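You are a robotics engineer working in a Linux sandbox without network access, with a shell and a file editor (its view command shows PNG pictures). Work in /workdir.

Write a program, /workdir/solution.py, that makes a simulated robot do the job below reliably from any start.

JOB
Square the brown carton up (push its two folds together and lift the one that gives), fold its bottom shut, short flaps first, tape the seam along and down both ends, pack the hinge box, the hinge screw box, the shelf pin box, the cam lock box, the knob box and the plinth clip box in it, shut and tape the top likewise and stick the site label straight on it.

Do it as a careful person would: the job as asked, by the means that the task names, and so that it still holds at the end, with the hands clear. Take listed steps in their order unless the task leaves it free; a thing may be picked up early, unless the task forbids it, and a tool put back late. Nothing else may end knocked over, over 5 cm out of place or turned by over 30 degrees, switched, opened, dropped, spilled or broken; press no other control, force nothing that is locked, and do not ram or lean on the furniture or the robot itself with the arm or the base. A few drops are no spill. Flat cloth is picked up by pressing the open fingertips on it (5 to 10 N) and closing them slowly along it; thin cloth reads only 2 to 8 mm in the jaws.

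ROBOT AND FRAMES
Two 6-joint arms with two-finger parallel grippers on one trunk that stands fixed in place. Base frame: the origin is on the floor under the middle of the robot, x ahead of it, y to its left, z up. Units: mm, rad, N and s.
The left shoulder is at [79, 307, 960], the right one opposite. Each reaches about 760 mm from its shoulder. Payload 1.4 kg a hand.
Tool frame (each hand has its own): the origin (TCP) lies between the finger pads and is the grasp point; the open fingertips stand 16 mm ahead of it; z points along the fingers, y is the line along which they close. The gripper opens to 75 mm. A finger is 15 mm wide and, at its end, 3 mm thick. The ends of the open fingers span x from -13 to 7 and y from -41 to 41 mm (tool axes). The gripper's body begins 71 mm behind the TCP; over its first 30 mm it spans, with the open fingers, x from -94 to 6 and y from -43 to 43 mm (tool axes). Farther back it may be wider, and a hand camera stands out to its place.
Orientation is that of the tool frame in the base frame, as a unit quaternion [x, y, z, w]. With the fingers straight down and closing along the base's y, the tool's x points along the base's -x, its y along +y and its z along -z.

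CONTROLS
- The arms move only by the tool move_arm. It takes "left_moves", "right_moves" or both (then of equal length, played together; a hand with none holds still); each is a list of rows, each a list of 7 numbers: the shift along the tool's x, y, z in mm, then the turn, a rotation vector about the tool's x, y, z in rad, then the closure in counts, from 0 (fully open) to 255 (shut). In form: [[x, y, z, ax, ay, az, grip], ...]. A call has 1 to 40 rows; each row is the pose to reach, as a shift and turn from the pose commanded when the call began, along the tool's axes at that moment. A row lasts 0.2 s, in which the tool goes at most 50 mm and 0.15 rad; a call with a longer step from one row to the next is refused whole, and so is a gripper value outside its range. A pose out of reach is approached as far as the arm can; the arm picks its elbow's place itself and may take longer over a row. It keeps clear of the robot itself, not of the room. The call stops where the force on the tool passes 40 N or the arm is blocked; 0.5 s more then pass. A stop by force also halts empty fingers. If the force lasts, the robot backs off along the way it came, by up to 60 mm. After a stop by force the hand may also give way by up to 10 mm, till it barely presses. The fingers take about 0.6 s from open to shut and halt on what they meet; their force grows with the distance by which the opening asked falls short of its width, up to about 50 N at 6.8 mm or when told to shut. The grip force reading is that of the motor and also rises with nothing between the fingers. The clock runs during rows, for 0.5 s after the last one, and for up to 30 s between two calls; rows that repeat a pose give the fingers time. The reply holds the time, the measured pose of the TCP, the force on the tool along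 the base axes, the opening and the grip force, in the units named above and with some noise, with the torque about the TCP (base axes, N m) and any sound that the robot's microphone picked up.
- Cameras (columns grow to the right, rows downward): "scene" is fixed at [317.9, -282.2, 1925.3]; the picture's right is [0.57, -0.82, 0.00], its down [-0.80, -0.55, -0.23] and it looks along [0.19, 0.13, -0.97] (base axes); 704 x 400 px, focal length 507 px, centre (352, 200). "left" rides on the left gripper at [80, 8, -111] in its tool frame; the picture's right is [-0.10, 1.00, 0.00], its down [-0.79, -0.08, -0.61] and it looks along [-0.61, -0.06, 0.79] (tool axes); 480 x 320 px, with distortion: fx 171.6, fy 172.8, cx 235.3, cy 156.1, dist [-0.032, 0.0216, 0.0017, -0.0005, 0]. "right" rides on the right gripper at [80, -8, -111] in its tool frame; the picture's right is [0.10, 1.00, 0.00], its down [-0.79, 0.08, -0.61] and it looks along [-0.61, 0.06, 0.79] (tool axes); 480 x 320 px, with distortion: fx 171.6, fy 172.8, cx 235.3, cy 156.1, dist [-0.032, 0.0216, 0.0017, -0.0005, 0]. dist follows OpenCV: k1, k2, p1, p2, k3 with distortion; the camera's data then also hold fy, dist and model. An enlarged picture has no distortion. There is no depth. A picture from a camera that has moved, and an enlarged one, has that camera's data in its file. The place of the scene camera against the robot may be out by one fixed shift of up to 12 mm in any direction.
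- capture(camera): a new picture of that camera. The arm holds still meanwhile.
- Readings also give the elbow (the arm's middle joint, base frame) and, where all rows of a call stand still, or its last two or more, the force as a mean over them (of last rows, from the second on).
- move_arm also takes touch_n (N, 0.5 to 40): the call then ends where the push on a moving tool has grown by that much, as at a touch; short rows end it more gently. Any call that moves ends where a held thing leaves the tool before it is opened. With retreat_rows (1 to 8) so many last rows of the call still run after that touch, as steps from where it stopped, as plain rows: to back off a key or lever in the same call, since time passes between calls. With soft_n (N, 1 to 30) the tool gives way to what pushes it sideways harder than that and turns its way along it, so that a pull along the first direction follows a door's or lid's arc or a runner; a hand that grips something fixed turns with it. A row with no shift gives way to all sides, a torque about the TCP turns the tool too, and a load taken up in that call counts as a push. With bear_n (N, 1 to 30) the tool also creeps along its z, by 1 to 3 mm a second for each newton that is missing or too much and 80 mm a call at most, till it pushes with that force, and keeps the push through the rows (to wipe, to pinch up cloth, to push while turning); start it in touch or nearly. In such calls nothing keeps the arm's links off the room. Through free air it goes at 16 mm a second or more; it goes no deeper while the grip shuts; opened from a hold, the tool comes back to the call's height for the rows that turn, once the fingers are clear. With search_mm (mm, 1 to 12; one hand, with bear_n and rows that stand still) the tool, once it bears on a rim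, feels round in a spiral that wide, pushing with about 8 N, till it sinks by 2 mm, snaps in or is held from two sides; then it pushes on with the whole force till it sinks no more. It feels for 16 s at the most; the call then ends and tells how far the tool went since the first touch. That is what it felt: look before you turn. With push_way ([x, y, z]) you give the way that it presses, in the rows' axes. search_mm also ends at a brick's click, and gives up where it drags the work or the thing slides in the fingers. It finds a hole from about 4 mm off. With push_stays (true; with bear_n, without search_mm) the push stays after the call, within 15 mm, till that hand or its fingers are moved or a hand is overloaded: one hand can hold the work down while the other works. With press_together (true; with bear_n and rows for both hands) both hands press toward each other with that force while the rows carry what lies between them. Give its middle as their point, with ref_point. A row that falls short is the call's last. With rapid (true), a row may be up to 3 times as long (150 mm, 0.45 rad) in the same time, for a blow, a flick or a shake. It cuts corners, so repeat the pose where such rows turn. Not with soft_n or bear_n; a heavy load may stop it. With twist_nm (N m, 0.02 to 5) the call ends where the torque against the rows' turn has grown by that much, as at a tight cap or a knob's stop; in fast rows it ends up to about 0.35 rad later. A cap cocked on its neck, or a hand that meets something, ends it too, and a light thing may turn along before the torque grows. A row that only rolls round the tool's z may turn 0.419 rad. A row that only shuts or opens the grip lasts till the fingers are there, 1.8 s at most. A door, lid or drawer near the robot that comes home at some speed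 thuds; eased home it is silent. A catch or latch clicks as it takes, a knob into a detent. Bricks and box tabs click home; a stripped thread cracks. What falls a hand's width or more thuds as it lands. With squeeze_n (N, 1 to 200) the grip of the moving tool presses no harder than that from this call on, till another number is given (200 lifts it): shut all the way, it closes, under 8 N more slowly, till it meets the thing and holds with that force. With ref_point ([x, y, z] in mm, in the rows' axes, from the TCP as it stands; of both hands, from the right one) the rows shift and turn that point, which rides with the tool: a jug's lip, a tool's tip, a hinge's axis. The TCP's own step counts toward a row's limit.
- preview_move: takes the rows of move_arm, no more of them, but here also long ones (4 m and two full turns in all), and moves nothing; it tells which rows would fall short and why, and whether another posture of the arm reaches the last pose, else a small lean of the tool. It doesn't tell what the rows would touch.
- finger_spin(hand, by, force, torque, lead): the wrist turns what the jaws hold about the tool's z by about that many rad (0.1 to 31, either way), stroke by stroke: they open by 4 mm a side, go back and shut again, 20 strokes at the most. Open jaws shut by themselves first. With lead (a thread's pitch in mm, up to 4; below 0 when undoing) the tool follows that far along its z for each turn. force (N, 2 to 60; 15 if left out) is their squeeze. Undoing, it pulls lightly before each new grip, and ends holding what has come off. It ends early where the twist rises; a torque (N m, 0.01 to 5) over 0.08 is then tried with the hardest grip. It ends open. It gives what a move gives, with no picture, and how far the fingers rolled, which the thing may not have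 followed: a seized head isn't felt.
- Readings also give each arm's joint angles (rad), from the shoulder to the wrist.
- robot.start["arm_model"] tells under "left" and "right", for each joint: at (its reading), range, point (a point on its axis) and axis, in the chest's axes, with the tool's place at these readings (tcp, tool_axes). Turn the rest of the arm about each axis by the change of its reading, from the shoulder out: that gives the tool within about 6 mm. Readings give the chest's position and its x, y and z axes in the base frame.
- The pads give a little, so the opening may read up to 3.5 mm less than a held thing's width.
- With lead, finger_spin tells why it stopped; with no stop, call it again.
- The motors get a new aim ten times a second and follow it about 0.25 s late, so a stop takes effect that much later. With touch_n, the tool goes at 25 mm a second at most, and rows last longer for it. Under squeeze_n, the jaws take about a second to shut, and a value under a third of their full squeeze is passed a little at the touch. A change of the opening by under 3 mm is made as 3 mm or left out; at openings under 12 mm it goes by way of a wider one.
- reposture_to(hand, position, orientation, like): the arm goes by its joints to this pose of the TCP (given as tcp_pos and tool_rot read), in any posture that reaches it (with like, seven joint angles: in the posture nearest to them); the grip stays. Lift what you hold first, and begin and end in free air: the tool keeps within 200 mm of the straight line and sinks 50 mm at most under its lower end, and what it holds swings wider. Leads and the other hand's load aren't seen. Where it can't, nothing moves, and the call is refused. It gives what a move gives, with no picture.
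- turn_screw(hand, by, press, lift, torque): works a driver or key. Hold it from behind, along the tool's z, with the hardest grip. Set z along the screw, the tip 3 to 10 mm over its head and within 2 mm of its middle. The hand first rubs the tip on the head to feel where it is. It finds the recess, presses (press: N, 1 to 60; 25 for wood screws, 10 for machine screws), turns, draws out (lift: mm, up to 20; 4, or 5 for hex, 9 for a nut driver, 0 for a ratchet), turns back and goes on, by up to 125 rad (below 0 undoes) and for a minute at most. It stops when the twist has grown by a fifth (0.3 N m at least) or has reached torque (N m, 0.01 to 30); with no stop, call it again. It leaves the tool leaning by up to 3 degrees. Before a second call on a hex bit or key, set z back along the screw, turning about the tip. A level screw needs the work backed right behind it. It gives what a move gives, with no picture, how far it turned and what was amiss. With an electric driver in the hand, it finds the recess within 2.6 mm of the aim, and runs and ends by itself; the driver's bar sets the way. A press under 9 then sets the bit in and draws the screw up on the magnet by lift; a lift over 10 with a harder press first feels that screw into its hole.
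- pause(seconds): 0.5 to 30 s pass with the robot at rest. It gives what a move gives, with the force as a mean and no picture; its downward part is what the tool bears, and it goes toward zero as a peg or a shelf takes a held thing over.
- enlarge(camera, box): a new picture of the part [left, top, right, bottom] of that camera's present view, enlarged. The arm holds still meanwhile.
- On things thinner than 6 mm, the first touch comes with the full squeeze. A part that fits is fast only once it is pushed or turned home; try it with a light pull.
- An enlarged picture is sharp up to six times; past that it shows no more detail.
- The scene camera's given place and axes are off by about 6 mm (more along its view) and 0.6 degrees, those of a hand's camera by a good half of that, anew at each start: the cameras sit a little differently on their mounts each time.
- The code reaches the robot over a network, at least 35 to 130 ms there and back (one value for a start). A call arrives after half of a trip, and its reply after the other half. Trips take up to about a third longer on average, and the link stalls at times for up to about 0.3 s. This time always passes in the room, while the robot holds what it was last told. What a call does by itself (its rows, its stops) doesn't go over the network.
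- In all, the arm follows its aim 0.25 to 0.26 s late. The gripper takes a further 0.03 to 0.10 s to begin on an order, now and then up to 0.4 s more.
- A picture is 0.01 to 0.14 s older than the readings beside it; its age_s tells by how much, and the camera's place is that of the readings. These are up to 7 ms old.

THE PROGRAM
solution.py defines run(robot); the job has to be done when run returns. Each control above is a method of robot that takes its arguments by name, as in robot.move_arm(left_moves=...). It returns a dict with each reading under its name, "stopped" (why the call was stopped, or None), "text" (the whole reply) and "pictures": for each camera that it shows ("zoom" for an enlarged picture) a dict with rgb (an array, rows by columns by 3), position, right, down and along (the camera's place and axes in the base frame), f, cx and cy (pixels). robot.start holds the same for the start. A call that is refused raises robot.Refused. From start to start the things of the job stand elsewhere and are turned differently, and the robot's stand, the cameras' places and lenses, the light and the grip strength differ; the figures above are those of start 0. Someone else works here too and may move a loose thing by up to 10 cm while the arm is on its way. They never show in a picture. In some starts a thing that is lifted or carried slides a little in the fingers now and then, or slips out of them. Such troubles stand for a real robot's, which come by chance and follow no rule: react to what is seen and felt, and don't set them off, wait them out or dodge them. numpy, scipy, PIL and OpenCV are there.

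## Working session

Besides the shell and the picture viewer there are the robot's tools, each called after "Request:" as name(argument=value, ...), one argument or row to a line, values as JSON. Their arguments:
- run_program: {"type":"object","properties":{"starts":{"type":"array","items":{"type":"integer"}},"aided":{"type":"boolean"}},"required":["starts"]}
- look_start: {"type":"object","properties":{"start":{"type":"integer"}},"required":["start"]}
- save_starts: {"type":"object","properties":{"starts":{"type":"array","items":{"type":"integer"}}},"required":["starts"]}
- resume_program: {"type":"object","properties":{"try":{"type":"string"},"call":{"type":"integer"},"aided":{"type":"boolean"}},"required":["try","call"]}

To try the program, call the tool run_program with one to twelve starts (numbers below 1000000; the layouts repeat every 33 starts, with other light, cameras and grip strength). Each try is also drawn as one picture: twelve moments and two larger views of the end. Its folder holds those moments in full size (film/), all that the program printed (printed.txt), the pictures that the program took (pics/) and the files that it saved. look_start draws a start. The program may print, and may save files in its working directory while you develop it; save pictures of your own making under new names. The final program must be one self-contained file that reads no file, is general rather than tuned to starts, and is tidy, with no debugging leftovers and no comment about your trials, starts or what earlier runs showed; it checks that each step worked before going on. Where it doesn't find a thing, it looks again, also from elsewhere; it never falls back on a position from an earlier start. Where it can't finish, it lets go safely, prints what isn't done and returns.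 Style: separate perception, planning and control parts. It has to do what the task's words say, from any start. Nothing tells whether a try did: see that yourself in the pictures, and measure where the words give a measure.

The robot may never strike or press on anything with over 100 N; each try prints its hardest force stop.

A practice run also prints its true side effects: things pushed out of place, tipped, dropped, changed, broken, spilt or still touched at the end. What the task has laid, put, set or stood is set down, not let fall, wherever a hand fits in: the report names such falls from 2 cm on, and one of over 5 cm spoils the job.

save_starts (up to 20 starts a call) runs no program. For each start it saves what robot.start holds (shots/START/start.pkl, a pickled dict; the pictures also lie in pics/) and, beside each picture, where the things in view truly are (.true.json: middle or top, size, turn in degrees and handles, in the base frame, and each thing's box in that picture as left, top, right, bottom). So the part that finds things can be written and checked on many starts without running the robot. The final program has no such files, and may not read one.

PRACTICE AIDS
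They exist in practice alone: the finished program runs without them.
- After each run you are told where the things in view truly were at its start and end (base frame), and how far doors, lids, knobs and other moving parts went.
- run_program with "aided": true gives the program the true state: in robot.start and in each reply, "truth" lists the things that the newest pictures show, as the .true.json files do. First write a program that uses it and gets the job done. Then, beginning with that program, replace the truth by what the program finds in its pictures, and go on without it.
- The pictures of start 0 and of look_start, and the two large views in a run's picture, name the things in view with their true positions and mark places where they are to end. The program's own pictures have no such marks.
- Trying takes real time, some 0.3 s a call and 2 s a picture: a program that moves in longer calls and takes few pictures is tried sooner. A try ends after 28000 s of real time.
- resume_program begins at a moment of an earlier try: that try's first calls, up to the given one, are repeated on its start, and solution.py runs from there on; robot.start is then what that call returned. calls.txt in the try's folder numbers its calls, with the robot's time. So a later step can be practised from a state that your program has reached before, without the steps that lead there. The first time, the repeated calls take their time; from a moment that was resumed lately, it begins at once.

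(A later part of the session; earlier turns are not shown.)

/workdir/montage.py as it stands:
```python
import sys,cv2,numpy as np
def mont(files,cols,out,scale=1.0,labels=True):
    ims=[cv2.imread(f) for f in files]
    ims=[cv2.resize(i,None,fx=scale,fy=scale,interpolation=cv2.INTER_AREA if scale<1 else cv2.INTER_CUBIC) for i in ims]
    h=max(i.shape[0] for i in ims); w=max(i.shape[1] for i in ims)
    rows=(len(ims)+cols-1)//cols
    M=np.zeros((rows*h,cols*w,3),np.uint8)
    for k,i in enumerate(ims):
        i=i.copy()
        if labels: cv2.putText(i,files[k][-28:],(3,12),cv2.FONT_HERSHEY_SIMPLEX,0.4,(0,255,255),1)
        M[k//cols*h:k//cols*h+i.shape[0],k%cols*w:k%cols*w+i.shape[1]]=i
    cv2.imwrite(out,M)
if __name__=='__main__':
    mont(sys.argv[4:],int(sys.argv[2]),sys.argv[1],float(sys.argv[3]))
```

View /tmp/m.png

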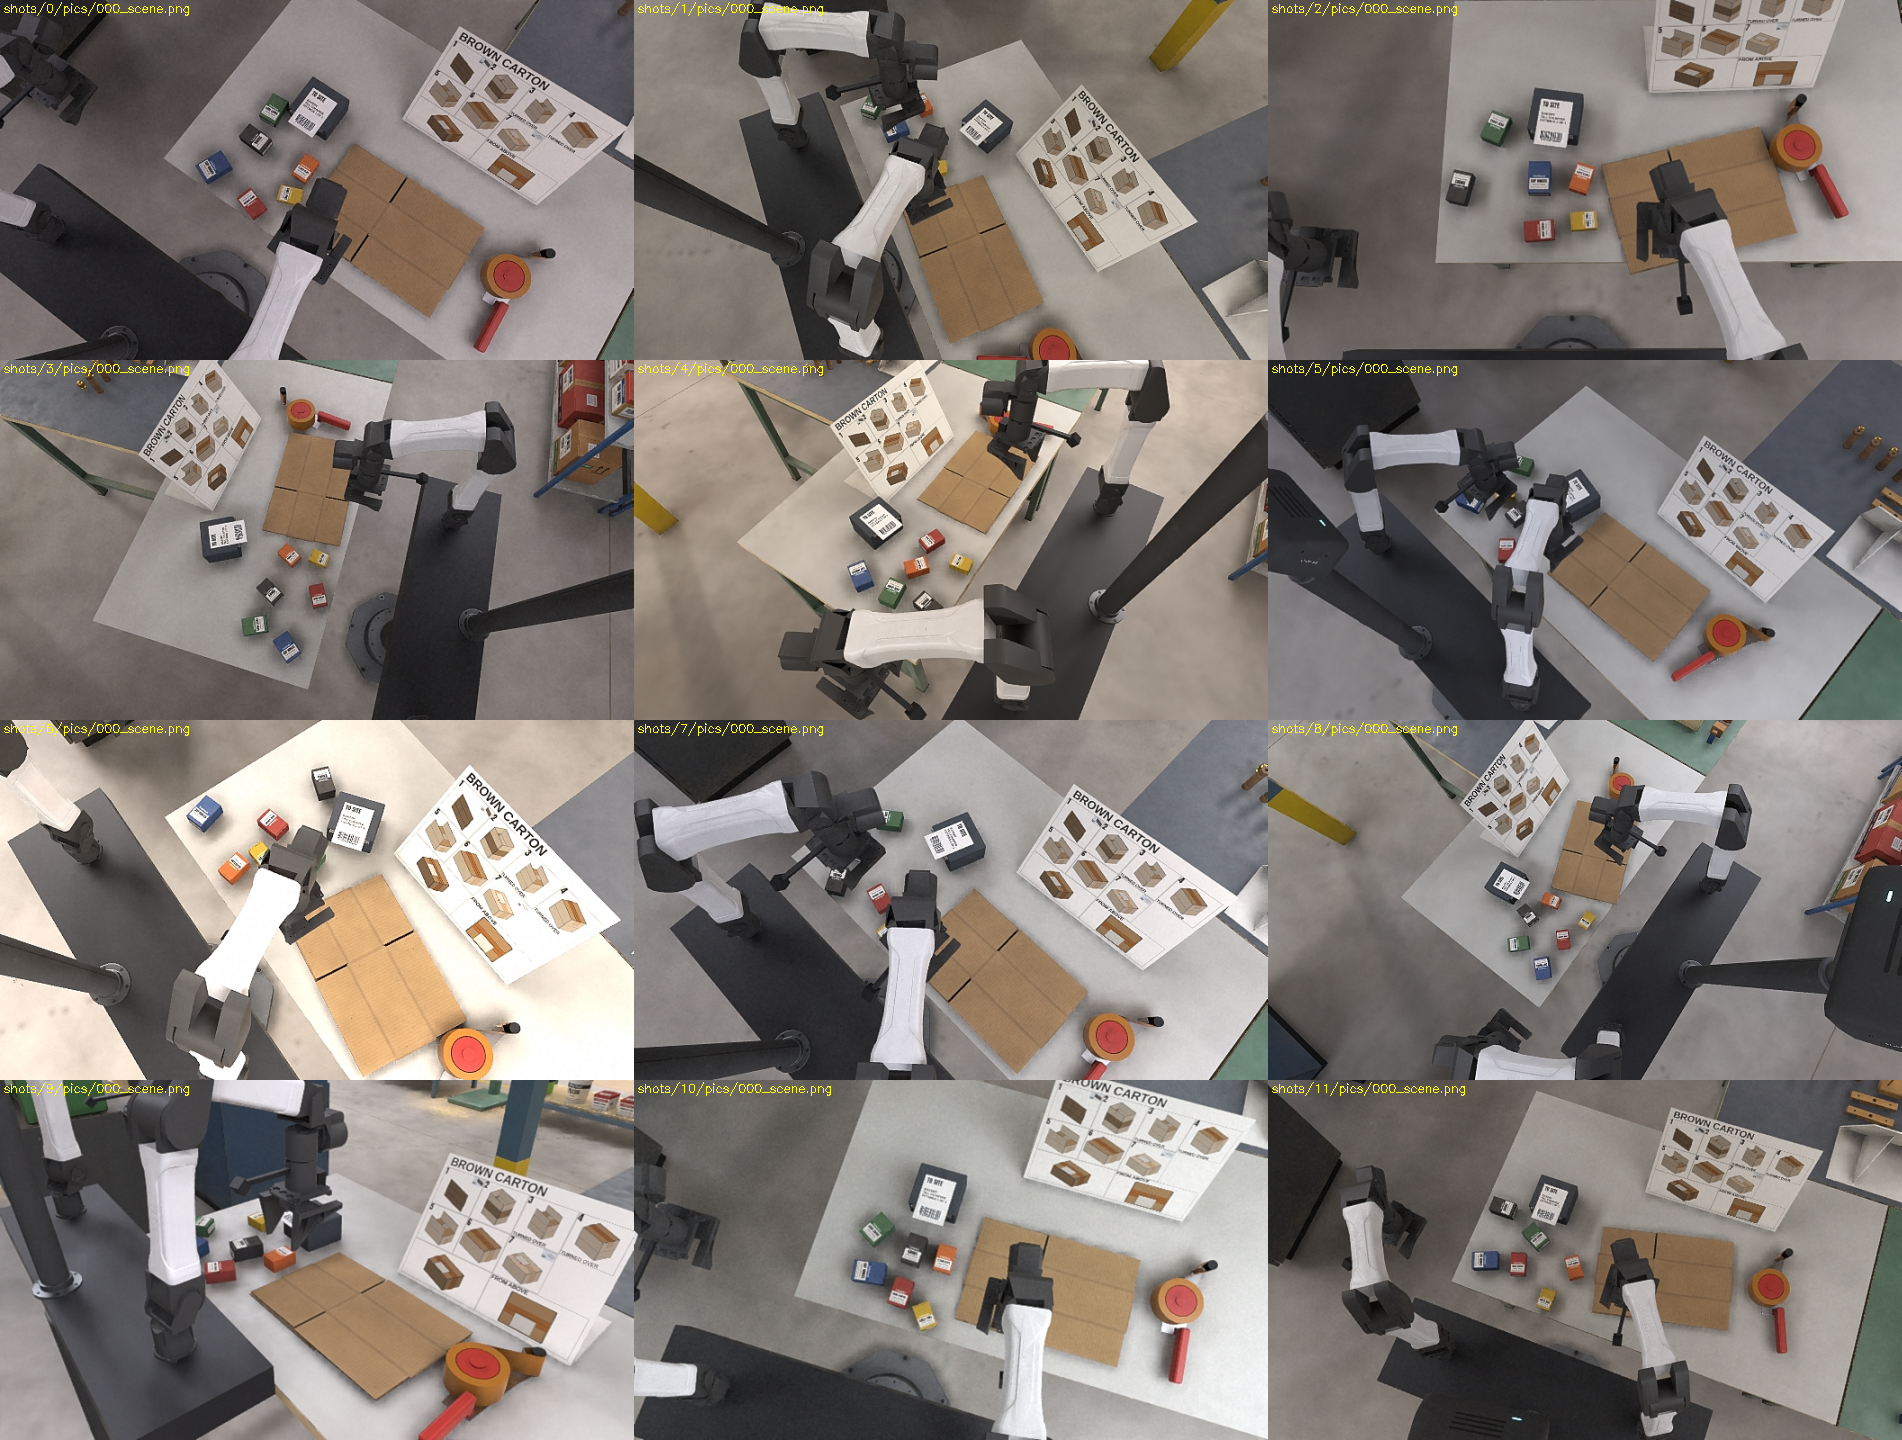

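```bash
cd /workdir; cat > solution.py <<'E'
import numpy as np, json
def proj(p,X):
    d=np.array(X)-p['position']; z=d@p['along']
    return p['cx']+p['f']*(d@p['right'])/z, p['cy']+p['f']*(d@p['down'])/z
def run(robot):
    print(dir(robot))
    print(json.dumps(robot.start.get('truth')))
    for box in ([430,160,704,400],[440,170,570,250],[540,190,704,290],[430,230,570,330],[520,270,680,380],[440,270,620,400],[260,180,540,360],[320,120,420,200]):
        r=robot.enlarge(camera='scene',box=box)
        print(r['text'])
        print({k:(v if k!='rgb' else v.shape) for k,v in r['pictures']['zoom'].items()})
        print(json.dumps(r.get('truth')))
E
```

```text
(no output)
```

Request:
run_program(
  starts=[9],
  aided=true,
)

```text
start 9: the program ran to its end; ended at 1 s after 8 calls; force stops 0; side effects: none; picture: runs/002_start9/film.png
truly, at the start (base frame, mm): brown carton middle [442.0, -228.0, 742.0], turned -89.0 degrees; hinge box middle [271.0, 116.0, 758.0], turned -73.0 degrees; brown carton inside top [397.0, -228.0, 828.0], turned -89.0 degrees; hinge screw box middle [285.0, -12.0, 756.0], turned -115.0 degrees; shelf pin box middle [494.0, 142.0, 754.0], turned -174.0 degrees; cam lock box middle [344.0, 218.0, 757.0], turned 39.0 degrees; knob box middle [385.0, 34.0, 759.0], turned -104.0 degrees; plinth clip box middle [427.0, -55.0, 757.0], turned 93.0 degrees; site label middle [541.0, 4.0, 815.0], turned -92.0 degrees; brown carton front bottom flap middle [348.0, -229.0, 742.0], turned to 0.0 degrees (shut 90.0, open 0.0); brown carton left bottom flap middle [351.0, -194.0, 749.0], turned to 0.0 degrees (shut 90.0, open 0.0); brown carton left wall middle [441.0, -192.0, 749.0], turned to 2.0 degrees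 (shut 90.0, open 0.0); brown carton back bottom flap middle [351.0, -399.0, 752.0], turned to 0.0 degrees (shut 90.0, open 0.0); brown carton right bottom flap middle [355.0, -434.0, 745.0], turned to -0.0 degrees (shut 90.0, open 0.0); brown carton back wall middle [445.0, -397.0, 752.0], turned to 178.0 degrees (shut 90.0, open 0.0); brown carton left top flap middle [531.0, -191.0, 749.0], turned to 0.0 degrees (shut 90.0, open 0.0)
truly, at the end (base frame, mm): brown carton middle [442.0, -228.0, 742.0], turned -89.0 degrees; hinge box middle [271.0, 116.0, 758.0], turned -73.0 degrees; brown carton inside top [397.0, -228.0, 828.0], turned -89.0 degrees; hinge screw box middle [285.0, -12.0, 756.0], turned -115.0 degrees; shelf pin box middle [494.0, 142.0, 754.0], turned -174.0 degrees; cam lock box middle [344.0, 218.0, 757.0], turned 39.0 degrees; knob box middle [385.0, 34.0, 759.0], turned -104.0 degrees; plinth clip box middle [427.0, -55.0, 757.0], turned 93.0 degrees; site label middle [541.0, 4.0, 815.0], turned -92.0 degrees; brown carton front bottom flap middle [348.0, -229.0, 742.0], turned to 0.0 degrees (shut 90.0, open 0.0); brown carton left bottom flap middle [351.0, -194.0, 749.0], turned to 0.0 degrees (shut 90.0, open 0.0); brown carton left wall middle [441.0, -192.0, 749.0], turned to 2.0 degrees (shut 90.0, open 0.0); brown carton back bottom flap middle [351.0, -399.0, 752.0], turned to 0.0 degrees (shut 90.0, open 0.0); brown carton right bottom flap middle [355.0, -434.0, 745.0], turned to -0.0 degrees (shut 90.0, open 0.0); brown carton back wall middle [445.0, -397.0, 752.0], turned to 178.0 degrees (shut 90.0, open 0.0); brown carton left top flap middle [531.0, -191.0, 749.0], turned to 0.0 degrees (shut 90.0, open 0.0)
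truly, parts that move: brown carton front bottom flap turns from 90 (shut) to 0 (open) degrees: 0 at the start, 0 to 0 on the way, 0 at the end; brown carton left bottom flap turns from 90 (shut) to 0 (open) degrees: 0 at the start, 0 to 0 on the way, 0 at the end; brown carton left wall turns from 90 (shut) to 0 (open) degrees: 2 at the start, 2 to 2 on the way, 2 at the end; brown carton back bottom flap turns from 90 (shut) to 0 (open) degrees: 0 at the start, 0 to 0 on the way, 0 at the end; brown carton right bottom flap turns from 90 (shut) to 0 (open) degrees: -0 at the start, -0 to -0 on the way, -0 at the end; brown carton back wall turns from 90 (shut) to 0 (open) degrees: 178 at the start, 178 to 178 on the way, 178 at the end; brown carton left top flap turns from 90 (shut) to 0 (open) degrees: 0 at the start, 0 to 0 on the way, 0 at the end
740.0, 776.0]}, {"name": "brown carton inside", "top": [397.0, -228.0, 828.0], "size": [228.0, 158.0], "yaw": -89.0}, {"name": "hinge screw box", "centre": [285.0, -12.0, 756.0], "size": [46.0, 70.0, 32.0], "yaw": -115.0, "tilt": 0, "foot_top_z": [740.0, 772.0]}, {"name": "shelf pin box", "centre": [494.0, 142.0, 754.0], "size": [42.0, 62.0, 28.0], "yaw": -174.0, "tilt": 0, "foot_top_z": [740.0, 768.0]}, {"name": "cam lock box", "centre": [344.0, 218.0, 757.0], "size": [50.0, 74.0, 34.0], "yaw": 39.0, "tilt": 0, "foot_top_z": [740.0, 774.0]}, {"name": "knob box", "centre": [385.0, 34.0, 759.0], "size": [46.0, 76.0, 38.0], "yaw": -104.0, "tilt": 0, "foot_top_z": [740.0, 778.0]}, {"name": "plinth clip box", "centre": [427.0, -55.0, 757.0], "size": [44.0, 68.0, 34.0], "yaw": 93.0, "tilt": 0, "foot_top_z": [740.0, 774.0]}, {"name": "site label", "centre": [541.0, 4.0, 815.0], "size": [76.0, 114.0, 0.0], "yaw": -92.0, "tilt":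 0, "foot_top_z": [814.0, 816.0]}, {"name": "brown carton front bottom flap", "centre": [348.0, -229.0, 742.0], "handles": [[313.0, -191.0, 742.0]], "moves": "turns", "axis": [-0.02, 1.0, 0.0], "pivot": [391.0, -228.0, 742.0], "now": 0.0, "shut_open": [90.0, 0.0]}, {"name": "brown carton left bottom flap", "centre": [351.0, -194.0, 749.0], "handles": [[317.0, -222.0, 750.0]], "moves": "turns", "axis": [0.02, -1.0, 0.03], "pivot": [394.0, -193.0, 749.0], "now": 0.0, "shut_open": [90.0, 0.0]}, {"name": "brown carton left wall", "centre": [441.0, -192.0, 749.0], "moves": "turns", "axis": [-1.0, -0.02, 0.0], "pivot": [443.0, -277.0, 750.0], "now": 2.0, "shut_open": [90.0, 0.0]}, {"name": "brown carton back bottom flap", "centre": [351.0, -399.0, 752.0], "handles": [[317.0, -439.0, 752.0]], "moves": "turns", "axis": [0.02, -1.0, 0.0], "pivot": [394.0, -398.0, 752.0], "now": 0.0, "shut_open": [90.0, 0.0]}, {"name": "brown carton right bottom flap", "centre": [355.0, -434.0, 745.0], "handles": [[320.0, -407.0, 744.0]], "moves": "turns", "axis": [-0.02, 1.0, -0.03], "pivot": [399.0, -433.0, 745.0], "now": -0.0, "shut_open": [90.0, 0.0]}, {"name": "brown carton back wall", "centre": [445.0, -397.0, 752.0], "moves": "turns", "axis": [-1.0, -0.02, 0.0], "pivot": [447.0, -517.0, 750.0], "now": 178.0, "shut_open": [90.0, 0.0]}, {"name": "brown carton left top flap", "centre": [531.0, -191.0, 749.0], "handles": [[566.0, -190.0, 749.0]], "moves": "turns", "axis": [-0.02, 1.0, -0.03], "pivot": [488.0, -192.0, 749.0], "now": 0.0, "shut_open": [90.0, 0.0]}]
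```

```bash
cd /workdir; ls -R runs | head -60; head -c 600 runs/002_start9/printed.txt; grep position runs/002_start9/printed.txt | cut -c1-400 | head; cat runs/002_start9/calls.txt
```

```text
runs:
002_start9

runs/002_start9:
calls.txt
film
film.png
pics
printed.txt
solution.py

runs/002_start9/film:
00_0s.png
01_0s.png
02_0s.png
03_0s.png
04_0s.png
05_0s.png
06_1s.png
07_1s.png
08_1s.png
09_1s.png
10_1s.png
11_1s.png

runs/002_start9/pics:
000_left.json
000_left.png
000_right.json
000_right.png
000_scene.json
000_scene.png
001_zoom.json
001_zoom.png
002_zoom.json
002_zoom.png
003_zoom.json
003_zoom.png
004_zoom.json
004_zoom.png
005_zoom.json
005_zoom.png
006_zoom.json
006_zoom.png
007_zoom.json
007_zoom.png
008_zoom.json
008_zoom.png
['Refused', '__class__', '__copy__', '__deepcopy__', '__delattr__', '__dict__', '__dir__', '__doc__', '__eq__', '__firstlineno__', '__format__', '__ge__', '__getattr__', '__getattribute__', '__getstate__', '__gt__', '__hash__', '__init__', '__init_subclass__', '__le__', '__lt__', '__module__', '__ne__', '__new__', '__reduce__', '__reduce_ex__', '__repr__', '__setattr__', '__sizeof__', '__static_attributes__', '__str__', '__subclasshook__', '__weakref__', '_answer', '_n', 'start']
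[{"name": "brown carton", "centre": [442.0, -228.0, 742.0], "size": [240.0, 101.0, 4.0], "yaw": -89.0, "tilt": 0, "{'position': array([-119.2, -901. , 1425.4]), 'right': array([ 0.7899, -0.6132,  0.    ]), 'down': array([-0.3382, -0.4357, -0.8341]), 'along': array([ 0.5115,  0.6589, -0.5516]), 'f': 909.5, 'cx': 117.3, 'cy': 66.7, 'age_s': 0.049, 'rgb': (400, 704, 3)}
{'position': array([-119.2, -901. , 1425.4]), 'right': array([ 0.7899, -0.6132,  0.    ]), 'down': array([-0.3382, -0.4357, -0.8341]), 'along': array([ 0.5115,  0.6589, -0.5516]), 'f': 2728.4, 'cx': -413.0, 'cy': 150.0, 'age_s': 0.075, 'rgb': (400, 704, 3)}
{'position': array([-119.2, -901. , 1425.4]), 'right': array([ 0.7899, -0.6132,  0.    ]), 'down': array([-0.3382, -0.4357, -0.8341]), 'along': array([ 0.5115,  0.6589, -0.5516]), 'f': 2182.7, 'cx': -704.0, 'cy': 40.0, 'age_s': 0.082, 'rgb': (400, 704, 3)}
{'position': array([-119.2, -901. , 1425.4]), 'right': array([ 0.7899, -0.6132,  0.    ]), 'down': array([-0.3382, -0.4357, -0.8341]), 'along': array([ 0.5115,  0.6589, -0.5516]), 'f': 2182.7, 'cx': -240.0, 'cy': -120.0, 'age_s': 0.088, 'rgb': (400, 704, 3)}
{'position': array([-119.2, -901. , 1425.4]), 'right': array([ 0.7899, -0.6132,  0.    ]), 'down': array([-0.3382, -0.4357, -0.8341]), 'along': array([ 0.5115,  0.6589, -0.5516]), 'f': 1984.3, 'cx': -549.8, 'cy': -254.5, 'age_s': 0.104, 'rgb': (400, 704, 3)}
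{'position': array([-119.2, -901. , 1425.4]), 'right': array([ 0.7899, -0.6132,  0.    ]), 'down': array([-0.3382, -0.4357, -0.8341]), 'along': array([ 0.5115,  0.6589, -0.5516]), 'f': 1679.0, 'cx': -195.7, 'cy': -215.4, 'age_s': 0.064, 'rgb': (400, 704, 3)}
{'position': array([-119.2, -901. , 1425.4]), 'right': array([ 0.7899, -0.6132,  0.    ]), 'down': array([-0.3382, -0.4357, -0.8341]), 'along': array([ 0.5115,  0.6589, -0.5516]), 'f': 1212.6, 'cx': 245.3, 'cy': 44.4, 'age_s': 0.08, 'rgb': (400, 704, 3)}
{'position': array([-119.2, -901. , 1425.4]), 'right': array([ 0.7899, -0.6132,  0.    ]), 'down': array([-0.3382, -0.4357, -0.8341]), 'along': array([ 0.5115,  0.6589, -0.5516]), 'f': 2728.4, 'cx': 262.0, 'cy': 400.0, 'age_s': 0.086, 'rgb': (400, 704, 3)}
1 0.1 s enlarge
2 0.3 s enlarge
3 0.4 s enlarge
4 0.6 s enlarge
5 0.7 s enlarge
6 0.9 s enlarge
7 1.0 s enlarge
8 1.1 s enlarge
```

View /workdir/runs/002_start9/film.png

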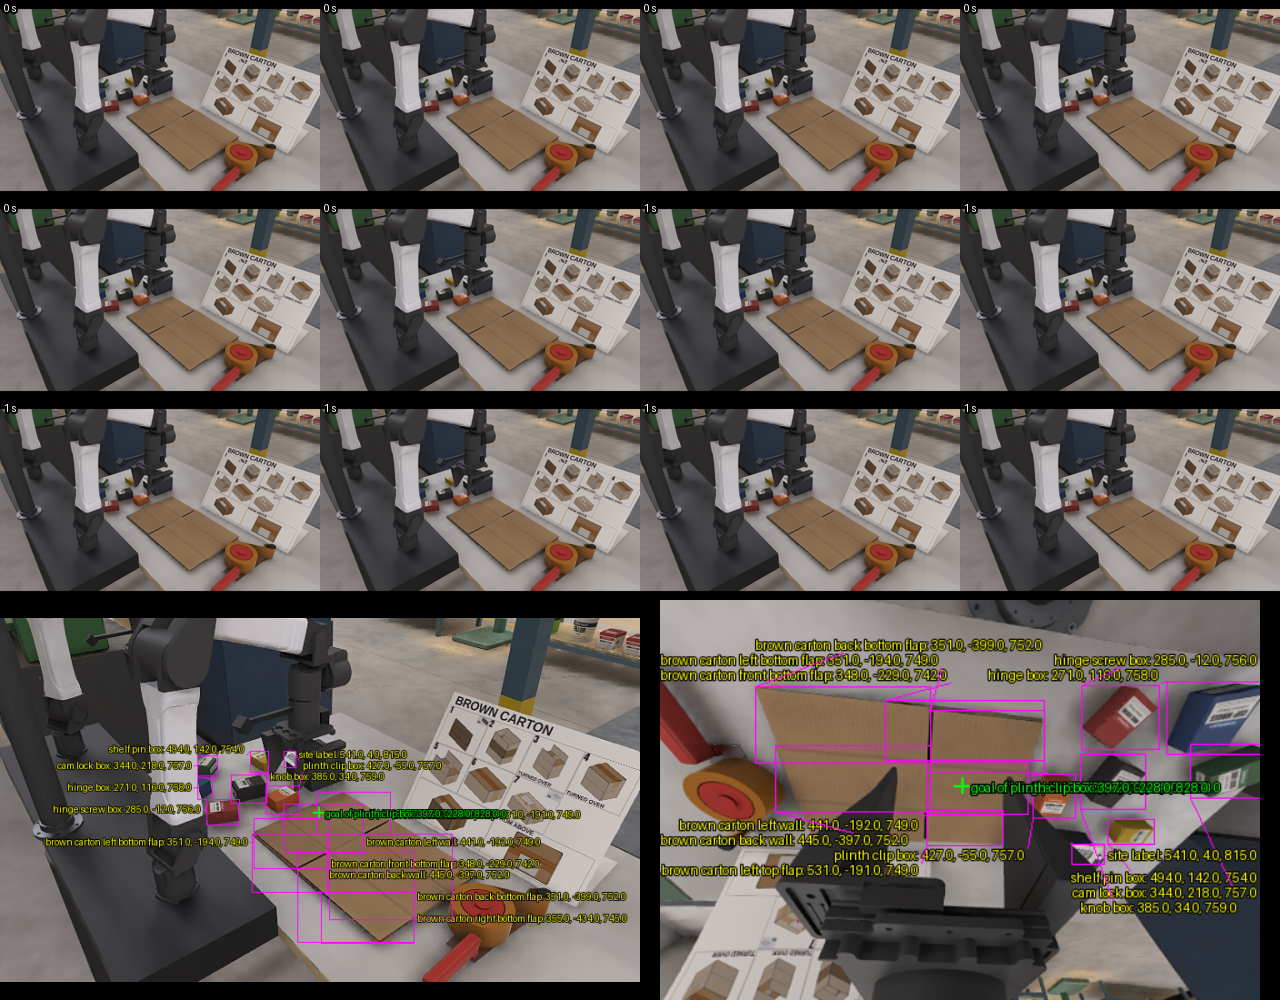

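```bash
cd /workdir; python3 montage.py /tmp/m.png 2 1.3 runs/002_start9/pics/00[1-6]_zoom.png
```

```text
(no output)
```

View /tmp/m.png

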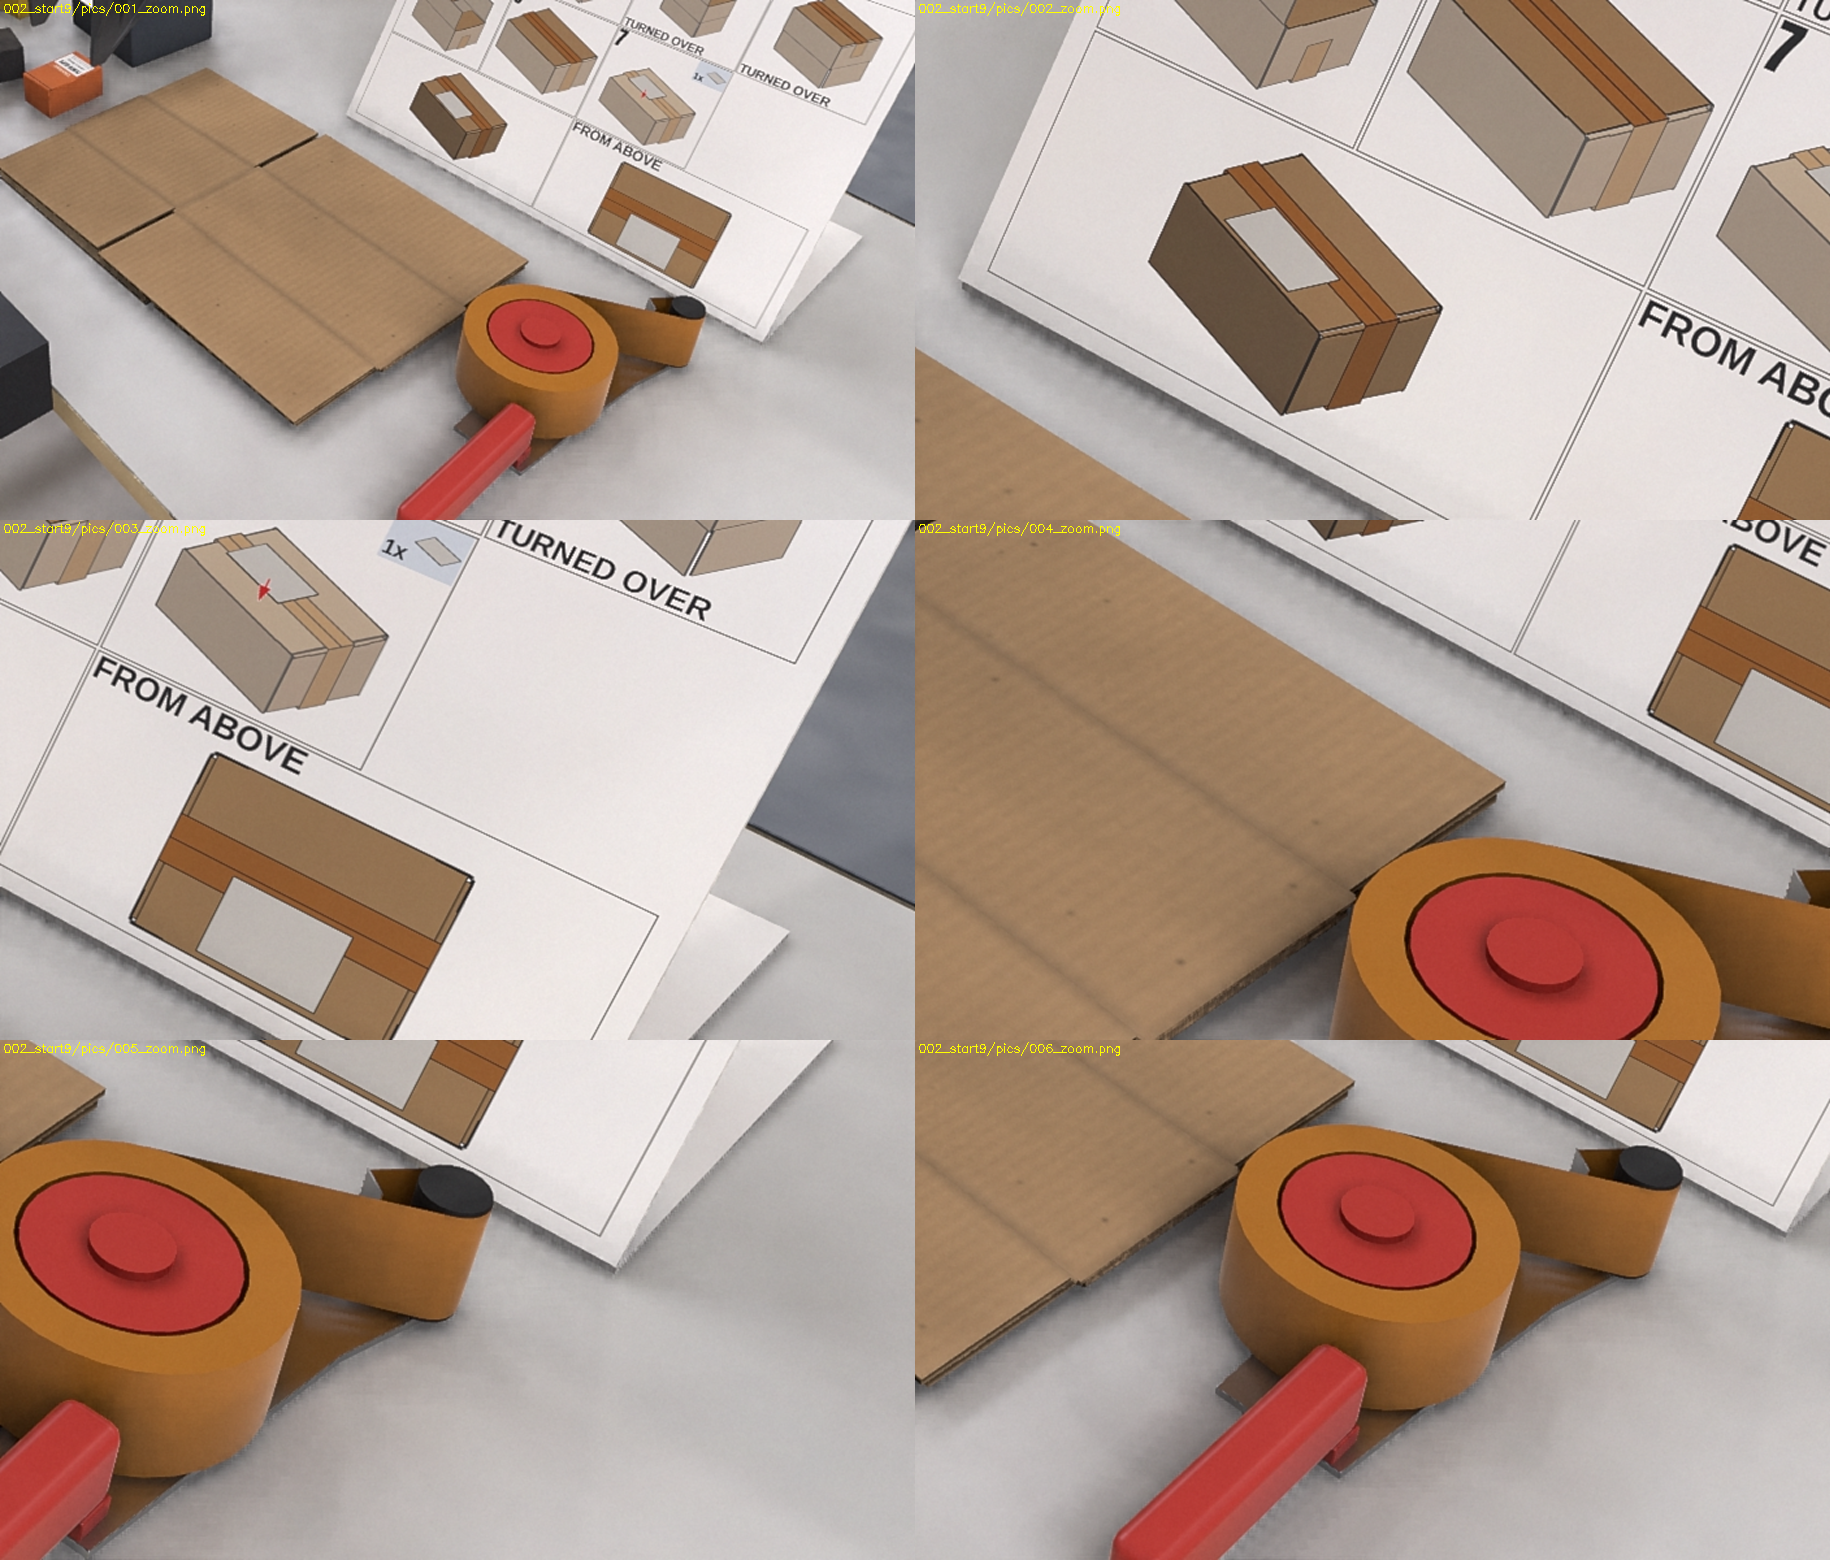

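```bash
cd /workdir; cat > solution.py <<'E'
import numpy as np, json
def run(robot):
    for box in ([440,0,704,150],[460,0,580,75],[570,10,704,110],[440,45,570,120],[540,190,660,325],[590,190,650,240],[295,85,390,170],[310,130,380,170]):
        r=robot.enlarge(camera='scene',box=box)
        print([t for t in r['truth'] if 'flap' not in t['name'] and 'box' not in t['name'] and 'carton' not in t['name']])
E
```

```text
(no output)
```

Request:
run_program(
  starts=[10],
  aided=true,
)

```text
start 10: the program ran to its end; ended at 1 s after 8 calls; force stops 0; side effects: none; picture: runs/003_start10/film.png
truly, at the start (base frame, mm): brown carton middle [495.0, -270.0, 742.0], turned -90.0 degrees; hinge box middle [407.0, 81.0, 758.0], turned -171.0 degrees; brown carton inside top [450.0, -270.0, 828.0], turned -90.0 degrees; hinge screw box middle [382.0, -9.0, 756.0], turned -92.0 degrees; shelf pin box middle [344.0, -81.0, 754.0], turned -53.0 degrees; cam lock box middle [517.0, 96.0, 757.0], turned -121.0 degrees; knob box middle [492.0, -9.0, 759.0], turned -92.0 degrees; plinth clip box middle [492.0, -88.0, 757.0], turned -89.0 degrees; site label middle [615.0, -25.0, 815.0], turned -90.0 degrees; brown carton left bottom flap middle [405.0, -235.0, 749.0], turned to 0.0 degrees (shut 90.0, open 0.0); brown carton front bottom flap middle [401.0, -270.0, 742.0], turned to 0.0 degrees (shut 90.0, open 0.0); brown carton left wall middle [495.0, -235.0, 749.0], turned to 2.0 degrees (shut 90.0, open 0.0); brown carton back bottom flap middle [401.0, -440.0, 752.0], turned to 0.0 degrees (shut 90.0, open 0.0); brown carton back wall middle [495.0, -440.0, 752.0], turned to 178.0 degrees (shut 90.0, open 0.0); brown carton left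 top flap middle [585.0, -235.0, 749.0], turned to 0.0 degrees (shut 90.0, open 0.0); brown carton front top flap middle [589.0, -270.0, 742.0], turned to 0.0 degrees (shut 90.0, open 0.0)
truly, at the end (base frame, mm): brown carton middle [495.0, -270.0, 742.0], turned -90.0 degrees; hinge box middle [407.0, 81.0, 758.0], turned -171.0 degrees; brown carton inside top [450.0, -270.0, 828.0], turned -90.0 degrees; hinge screw box middle [382.0, -9.0, 756.0], turned -92.0 degrees; shelf pin box middle [344.0, -81.0, 754.0], turned -53.0 degrees; cam lock box middle [517.0, 96.0, 757.0], turned -121.0 degrees; knob box middle [492.0, -9.0, 759.0], turned -92.0 degrees; plinth clip box middle [492.0, -88.0, 757.0], turned -89.0 degrees; site label middle [615.0, -25.0, 815.0], turned -90.0 degrees; brown carton left bottom flap middle [405.0, -235.0, 749.0], turned to 0.0 degrees (shut 90.0, open 0.0); brown carton front bottom flap middle [401.0, -270.0, 742.0], turned to 0.0 degrees (shut 90.0, open 0.0); brown carton left wall middle [495.0, -235.0, 749.0], turned to 2.0 degrees (shut 90.0, open 0.0); brown carton back bottom flap middle [401.0, -440.0, 752.0], turned to 0.0 degrees (shut 90.0, open 0.0); brown carton back wall middle [495.0, -440.0, 752.0], turned to 178.0 degrees (shut 90.0, open 0.0); brown carton left top flap middle [585.0, -235.0, 749.0], turned to 0.0 degrees (shut 90.0, open 0.0); brown carton front top flap middle [589.0, -270.0, 742.0], turned to 0.0 degrees (shut 90.0, open 0.0)
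truly, parts that move: brown carton left bottom flap turns from 90 (shut) to 0 (open) degrees: 0 at the start, 0 to 0 on the way, 0 at the end; brown carton front bottom flap turns from 90 (shut) to 0 (open) degrees: 0 at the start, 0 to 0 on the way, 0 at the end; brown carton left wall turns from 90 (shut) to 0 (open) degrees: 2 at the start, 2 to 2 on the way, 2 at the end; brown carton back bottom flap turns from 90 (shut) to 0 (open) degrees: 0 at the start, 0 to 0 on the way, 0 at the end; brown carton back wall turns from 90 (shut) to 0 (open) degrees: 178 at the start, 178 to 178 on the way, 178 at the end; brown carton left top flap turns from 90 (shut) to 0 (open) degrees: 0 at the start, 0 to 0 on the way, 0 at the end; brown carton front top flap turns from 90 (shut) to 0 (open) degrees: 0 at the start, 0 to 0 on the way, 0 at the end
[{'name': 'site label', 'centre': [615.0, -25.0, 815.0], 'size': [76.0, 114.0, 0.0], 'yaw': -90.0, 'tilt': 0, 'foot_top_z': [814.0, 816.0]}]
[{'name': 'site label', 'centre': [615.0, -25.0, 815.0], 'size': [76.0, 114.0, 0.0], 'yaw': -90.0, 'tilt': 0, 'foot_top_z': [814.0, 816.0]}]
[{'name': 'site label', 'centre': [615.0, -25.0, 815.0], 'size': [76.0, 114.0, 0.0], 'yaw': -90.0, 'tilt': 0, 'foot_top_z': [814.0, 816.0]}]
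[{'name': 'site label', 'centre': [615.0, -25.0, 815.0], 'size': [76.0, 114.0, 0.0], 'yaw': -90.0, 'tilt': 0, 'foot_top_z': [814.0, 816.0]}]
[{'name': 'site label', 'centre': [615.0, -25.0, 815.0], 'size': [76.0, 114.0, 0.0], 'yaw': -90.0, 'tilt': 0, 'foot_top_z': [814.0, 816.0]}]
[{'name': 'site label', 'centre': [615.0, -25.0, 815.0], 'size': [76.0, 114.0, 0.0], 'yaw': -90.0, 'tilt': 0, 'foot_top_z': [814.0, 816.0]}]
[{'name': 'site label', 'centre': [615.0, -25.0, 815.0], 'size': [76.0, 114.0, 0.0], 'yaw': -90.0, 'tilt': 0, 'foot_top_z': [814.0, 816.0]}]
[{'name': 'site label', 'centre': [615.0, -25.0, 815.0], 'size': [76.0, 114.0, 0.0], 'yaw': -90.0, 'tilt': 0, 'foot_top_z': [814.0, 816.0]}]
```

```bash
cd /workdir; python3 montage.py /tmp/m.png 2 1.2 runs/003_start10/pics/00[1-8]_zoom.png
```

```text
(no output)
```

View /tmp/m.png

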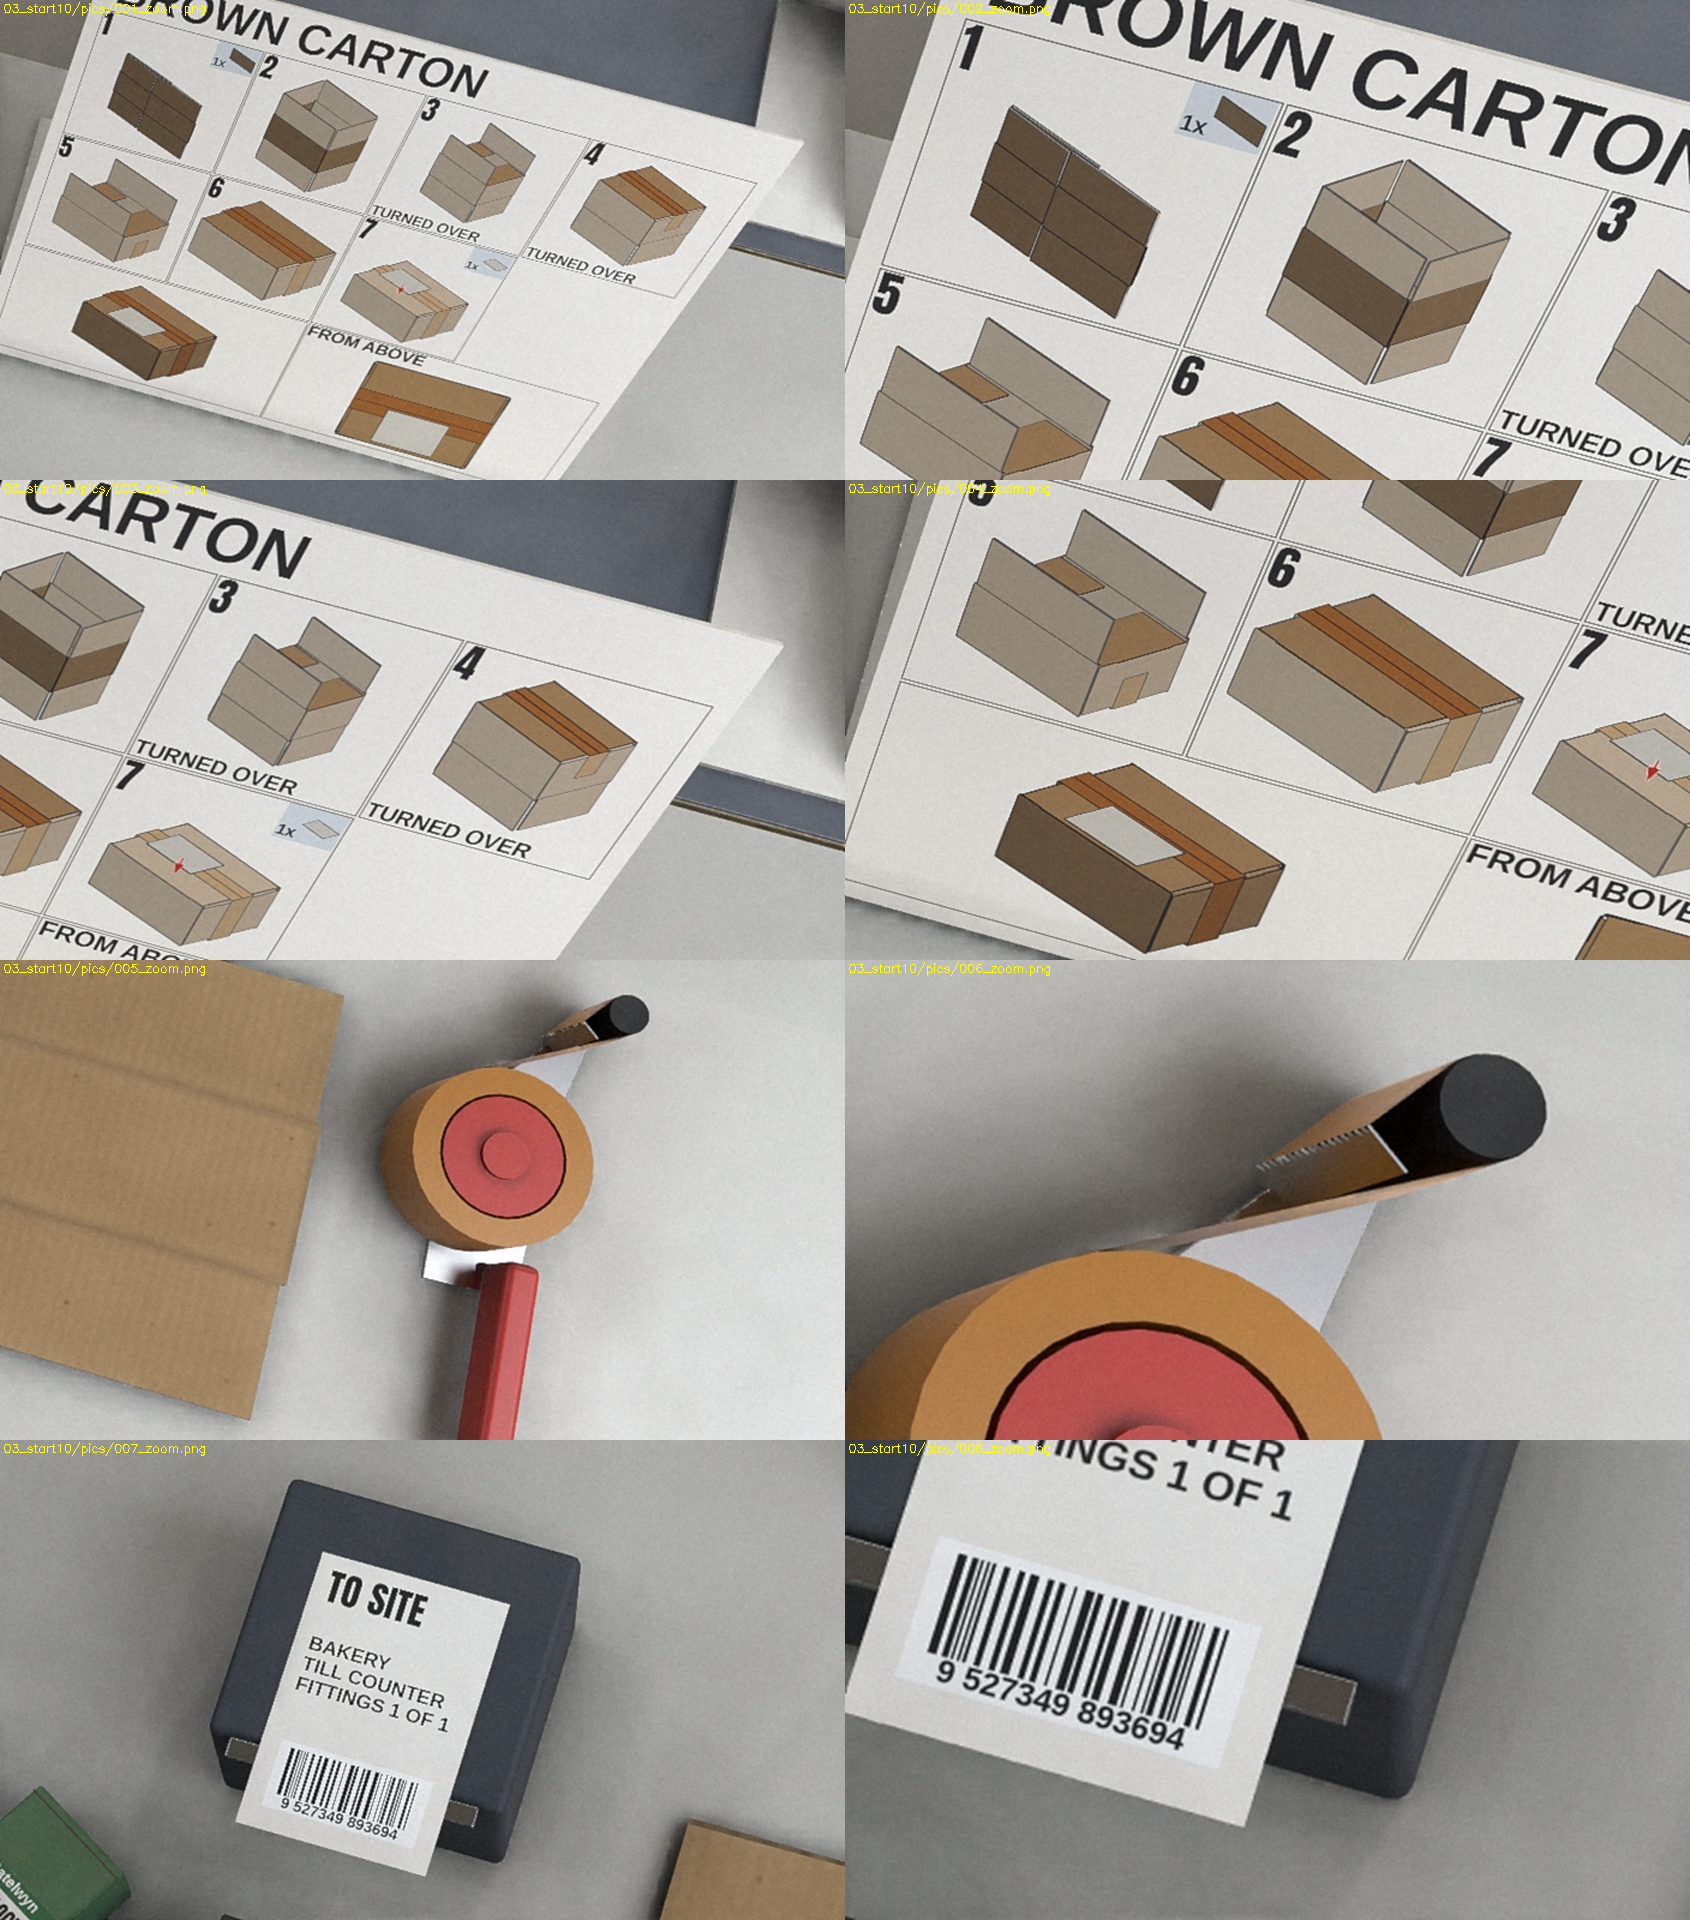

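```bash
mkdir -p /workdir/dev && cd /workdir/dev && cat > kin0.py <<'E'
import pickle,numpy as np
from scipy.spatial.transform import Rotation as Rot
np.set_printoptions(precision=3,suppress=True,linewidth=150)
for s in (0,5):
  d=pickle.load(open(f'../shots/{s}/start.pkl','rb'))
  for side in ('left','right'):
    m=d['arm_model'][side]
    at=np.array(m['at']);P=np.array(m['point']);A=np.array(m['axis'])
    q=np.array([0,0,0,np.pi/2,0,np.pi/2,0])
    R=np.eye(3);t=np.zeros(3)
    print(side)
    for i in range(7):
        if i==2: continue
        print(i,R@P[i]+t,R@A[i])
        Ri=Rot.from_rotvec(A[i]/np.linalg.norm(A[i])*(q[i]-at[i])).as_matrix()
        t=t+R@(P[i]-Ri@P[i]);R=R@Ri
    print(R@np.array(m['tcp'])+t,(R@np.array(m['tool_axes']).T).T)
E
python3 kin0.py
```

```text
left
0 [ 60.  300.  -40.9] [ 0.  0. -1.]
1 [ 79.967 299.977   0.   ] [-0.  1.  0.]
3 [ 80.013 300.027 263.99 ] [-0.  1.  0.]
4 [325.04  299.96  323.967] [-0.  1.  0.]
5 [398.983 300.011 363.486] [ 0. -0.  1.]
6 [434.343 300.006 323.885] [-1. -0.  0.]
[565.272 300.04  279.945] [[-0. -0. -1.]
 [-0.  1.  0.]
 [ 1.  0. -0.]]
right
0 [  60.  -300.   -40.9] [0. 0. 1.]
1 [  80.035 -299.939    0.   ] [-0.  1.  0.]
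3 [  80.036 -299.957  263.976] [-0.  1.  0.]
4 [ 325.053 -299.929  323.976] [-0.  1.  0.]
5 [ 399.046 -299.963  363.407] [-0. -0. -1.]
6 [ 434.353 -299.99   323.921] [ 1. -0.  0.]
[ 565.315 -299.954  279.897] [[ 0.  0. -1.]
 [ 0.  1. -0.]
 [ 1. -0.  0.]]
left
0 [ 60.  300.  -40.9] [ 0.  0. -1.]
1 [ 79.962 299.989   0.   ] [-0.  1.  0.]
3 [ 80.013 299.928 264.053] [-0.  1.  0.]
4 [325.027 300.031 323.953] [-0.  1.  0.]
5 [398.982 300.029 363.415] [-0. -0.  1.]
6 [434.327 300.039 323.972] [-1. -0.  0.]
[565.307 300.026 279.911] [[-0.  0. -1.]
 [-0.  1.  0.]
 [ 1.  0. -0.]]
right
0 [  60.  -300.   -40.9] [0. 0. 1.]
1 [  79.998 -299.921    0.   ] [0. 1. 0.]
3 [  80.015 -299.957  264.025] [0. 1. 0.]
4 [ 324.983 -300.004  324.057] [0. 1. 0.]
5 [ 398.982 -299.986  363.526] [-0. -0. -1.]
6 [ 434.287 -299.934  324.044] [1. 0. 0.]
[ 565.38  -300.036  280.108] [[ 0. -0. -1.]
 [-0.  1. -0.]
 [ 1.  0.  0.]]
```

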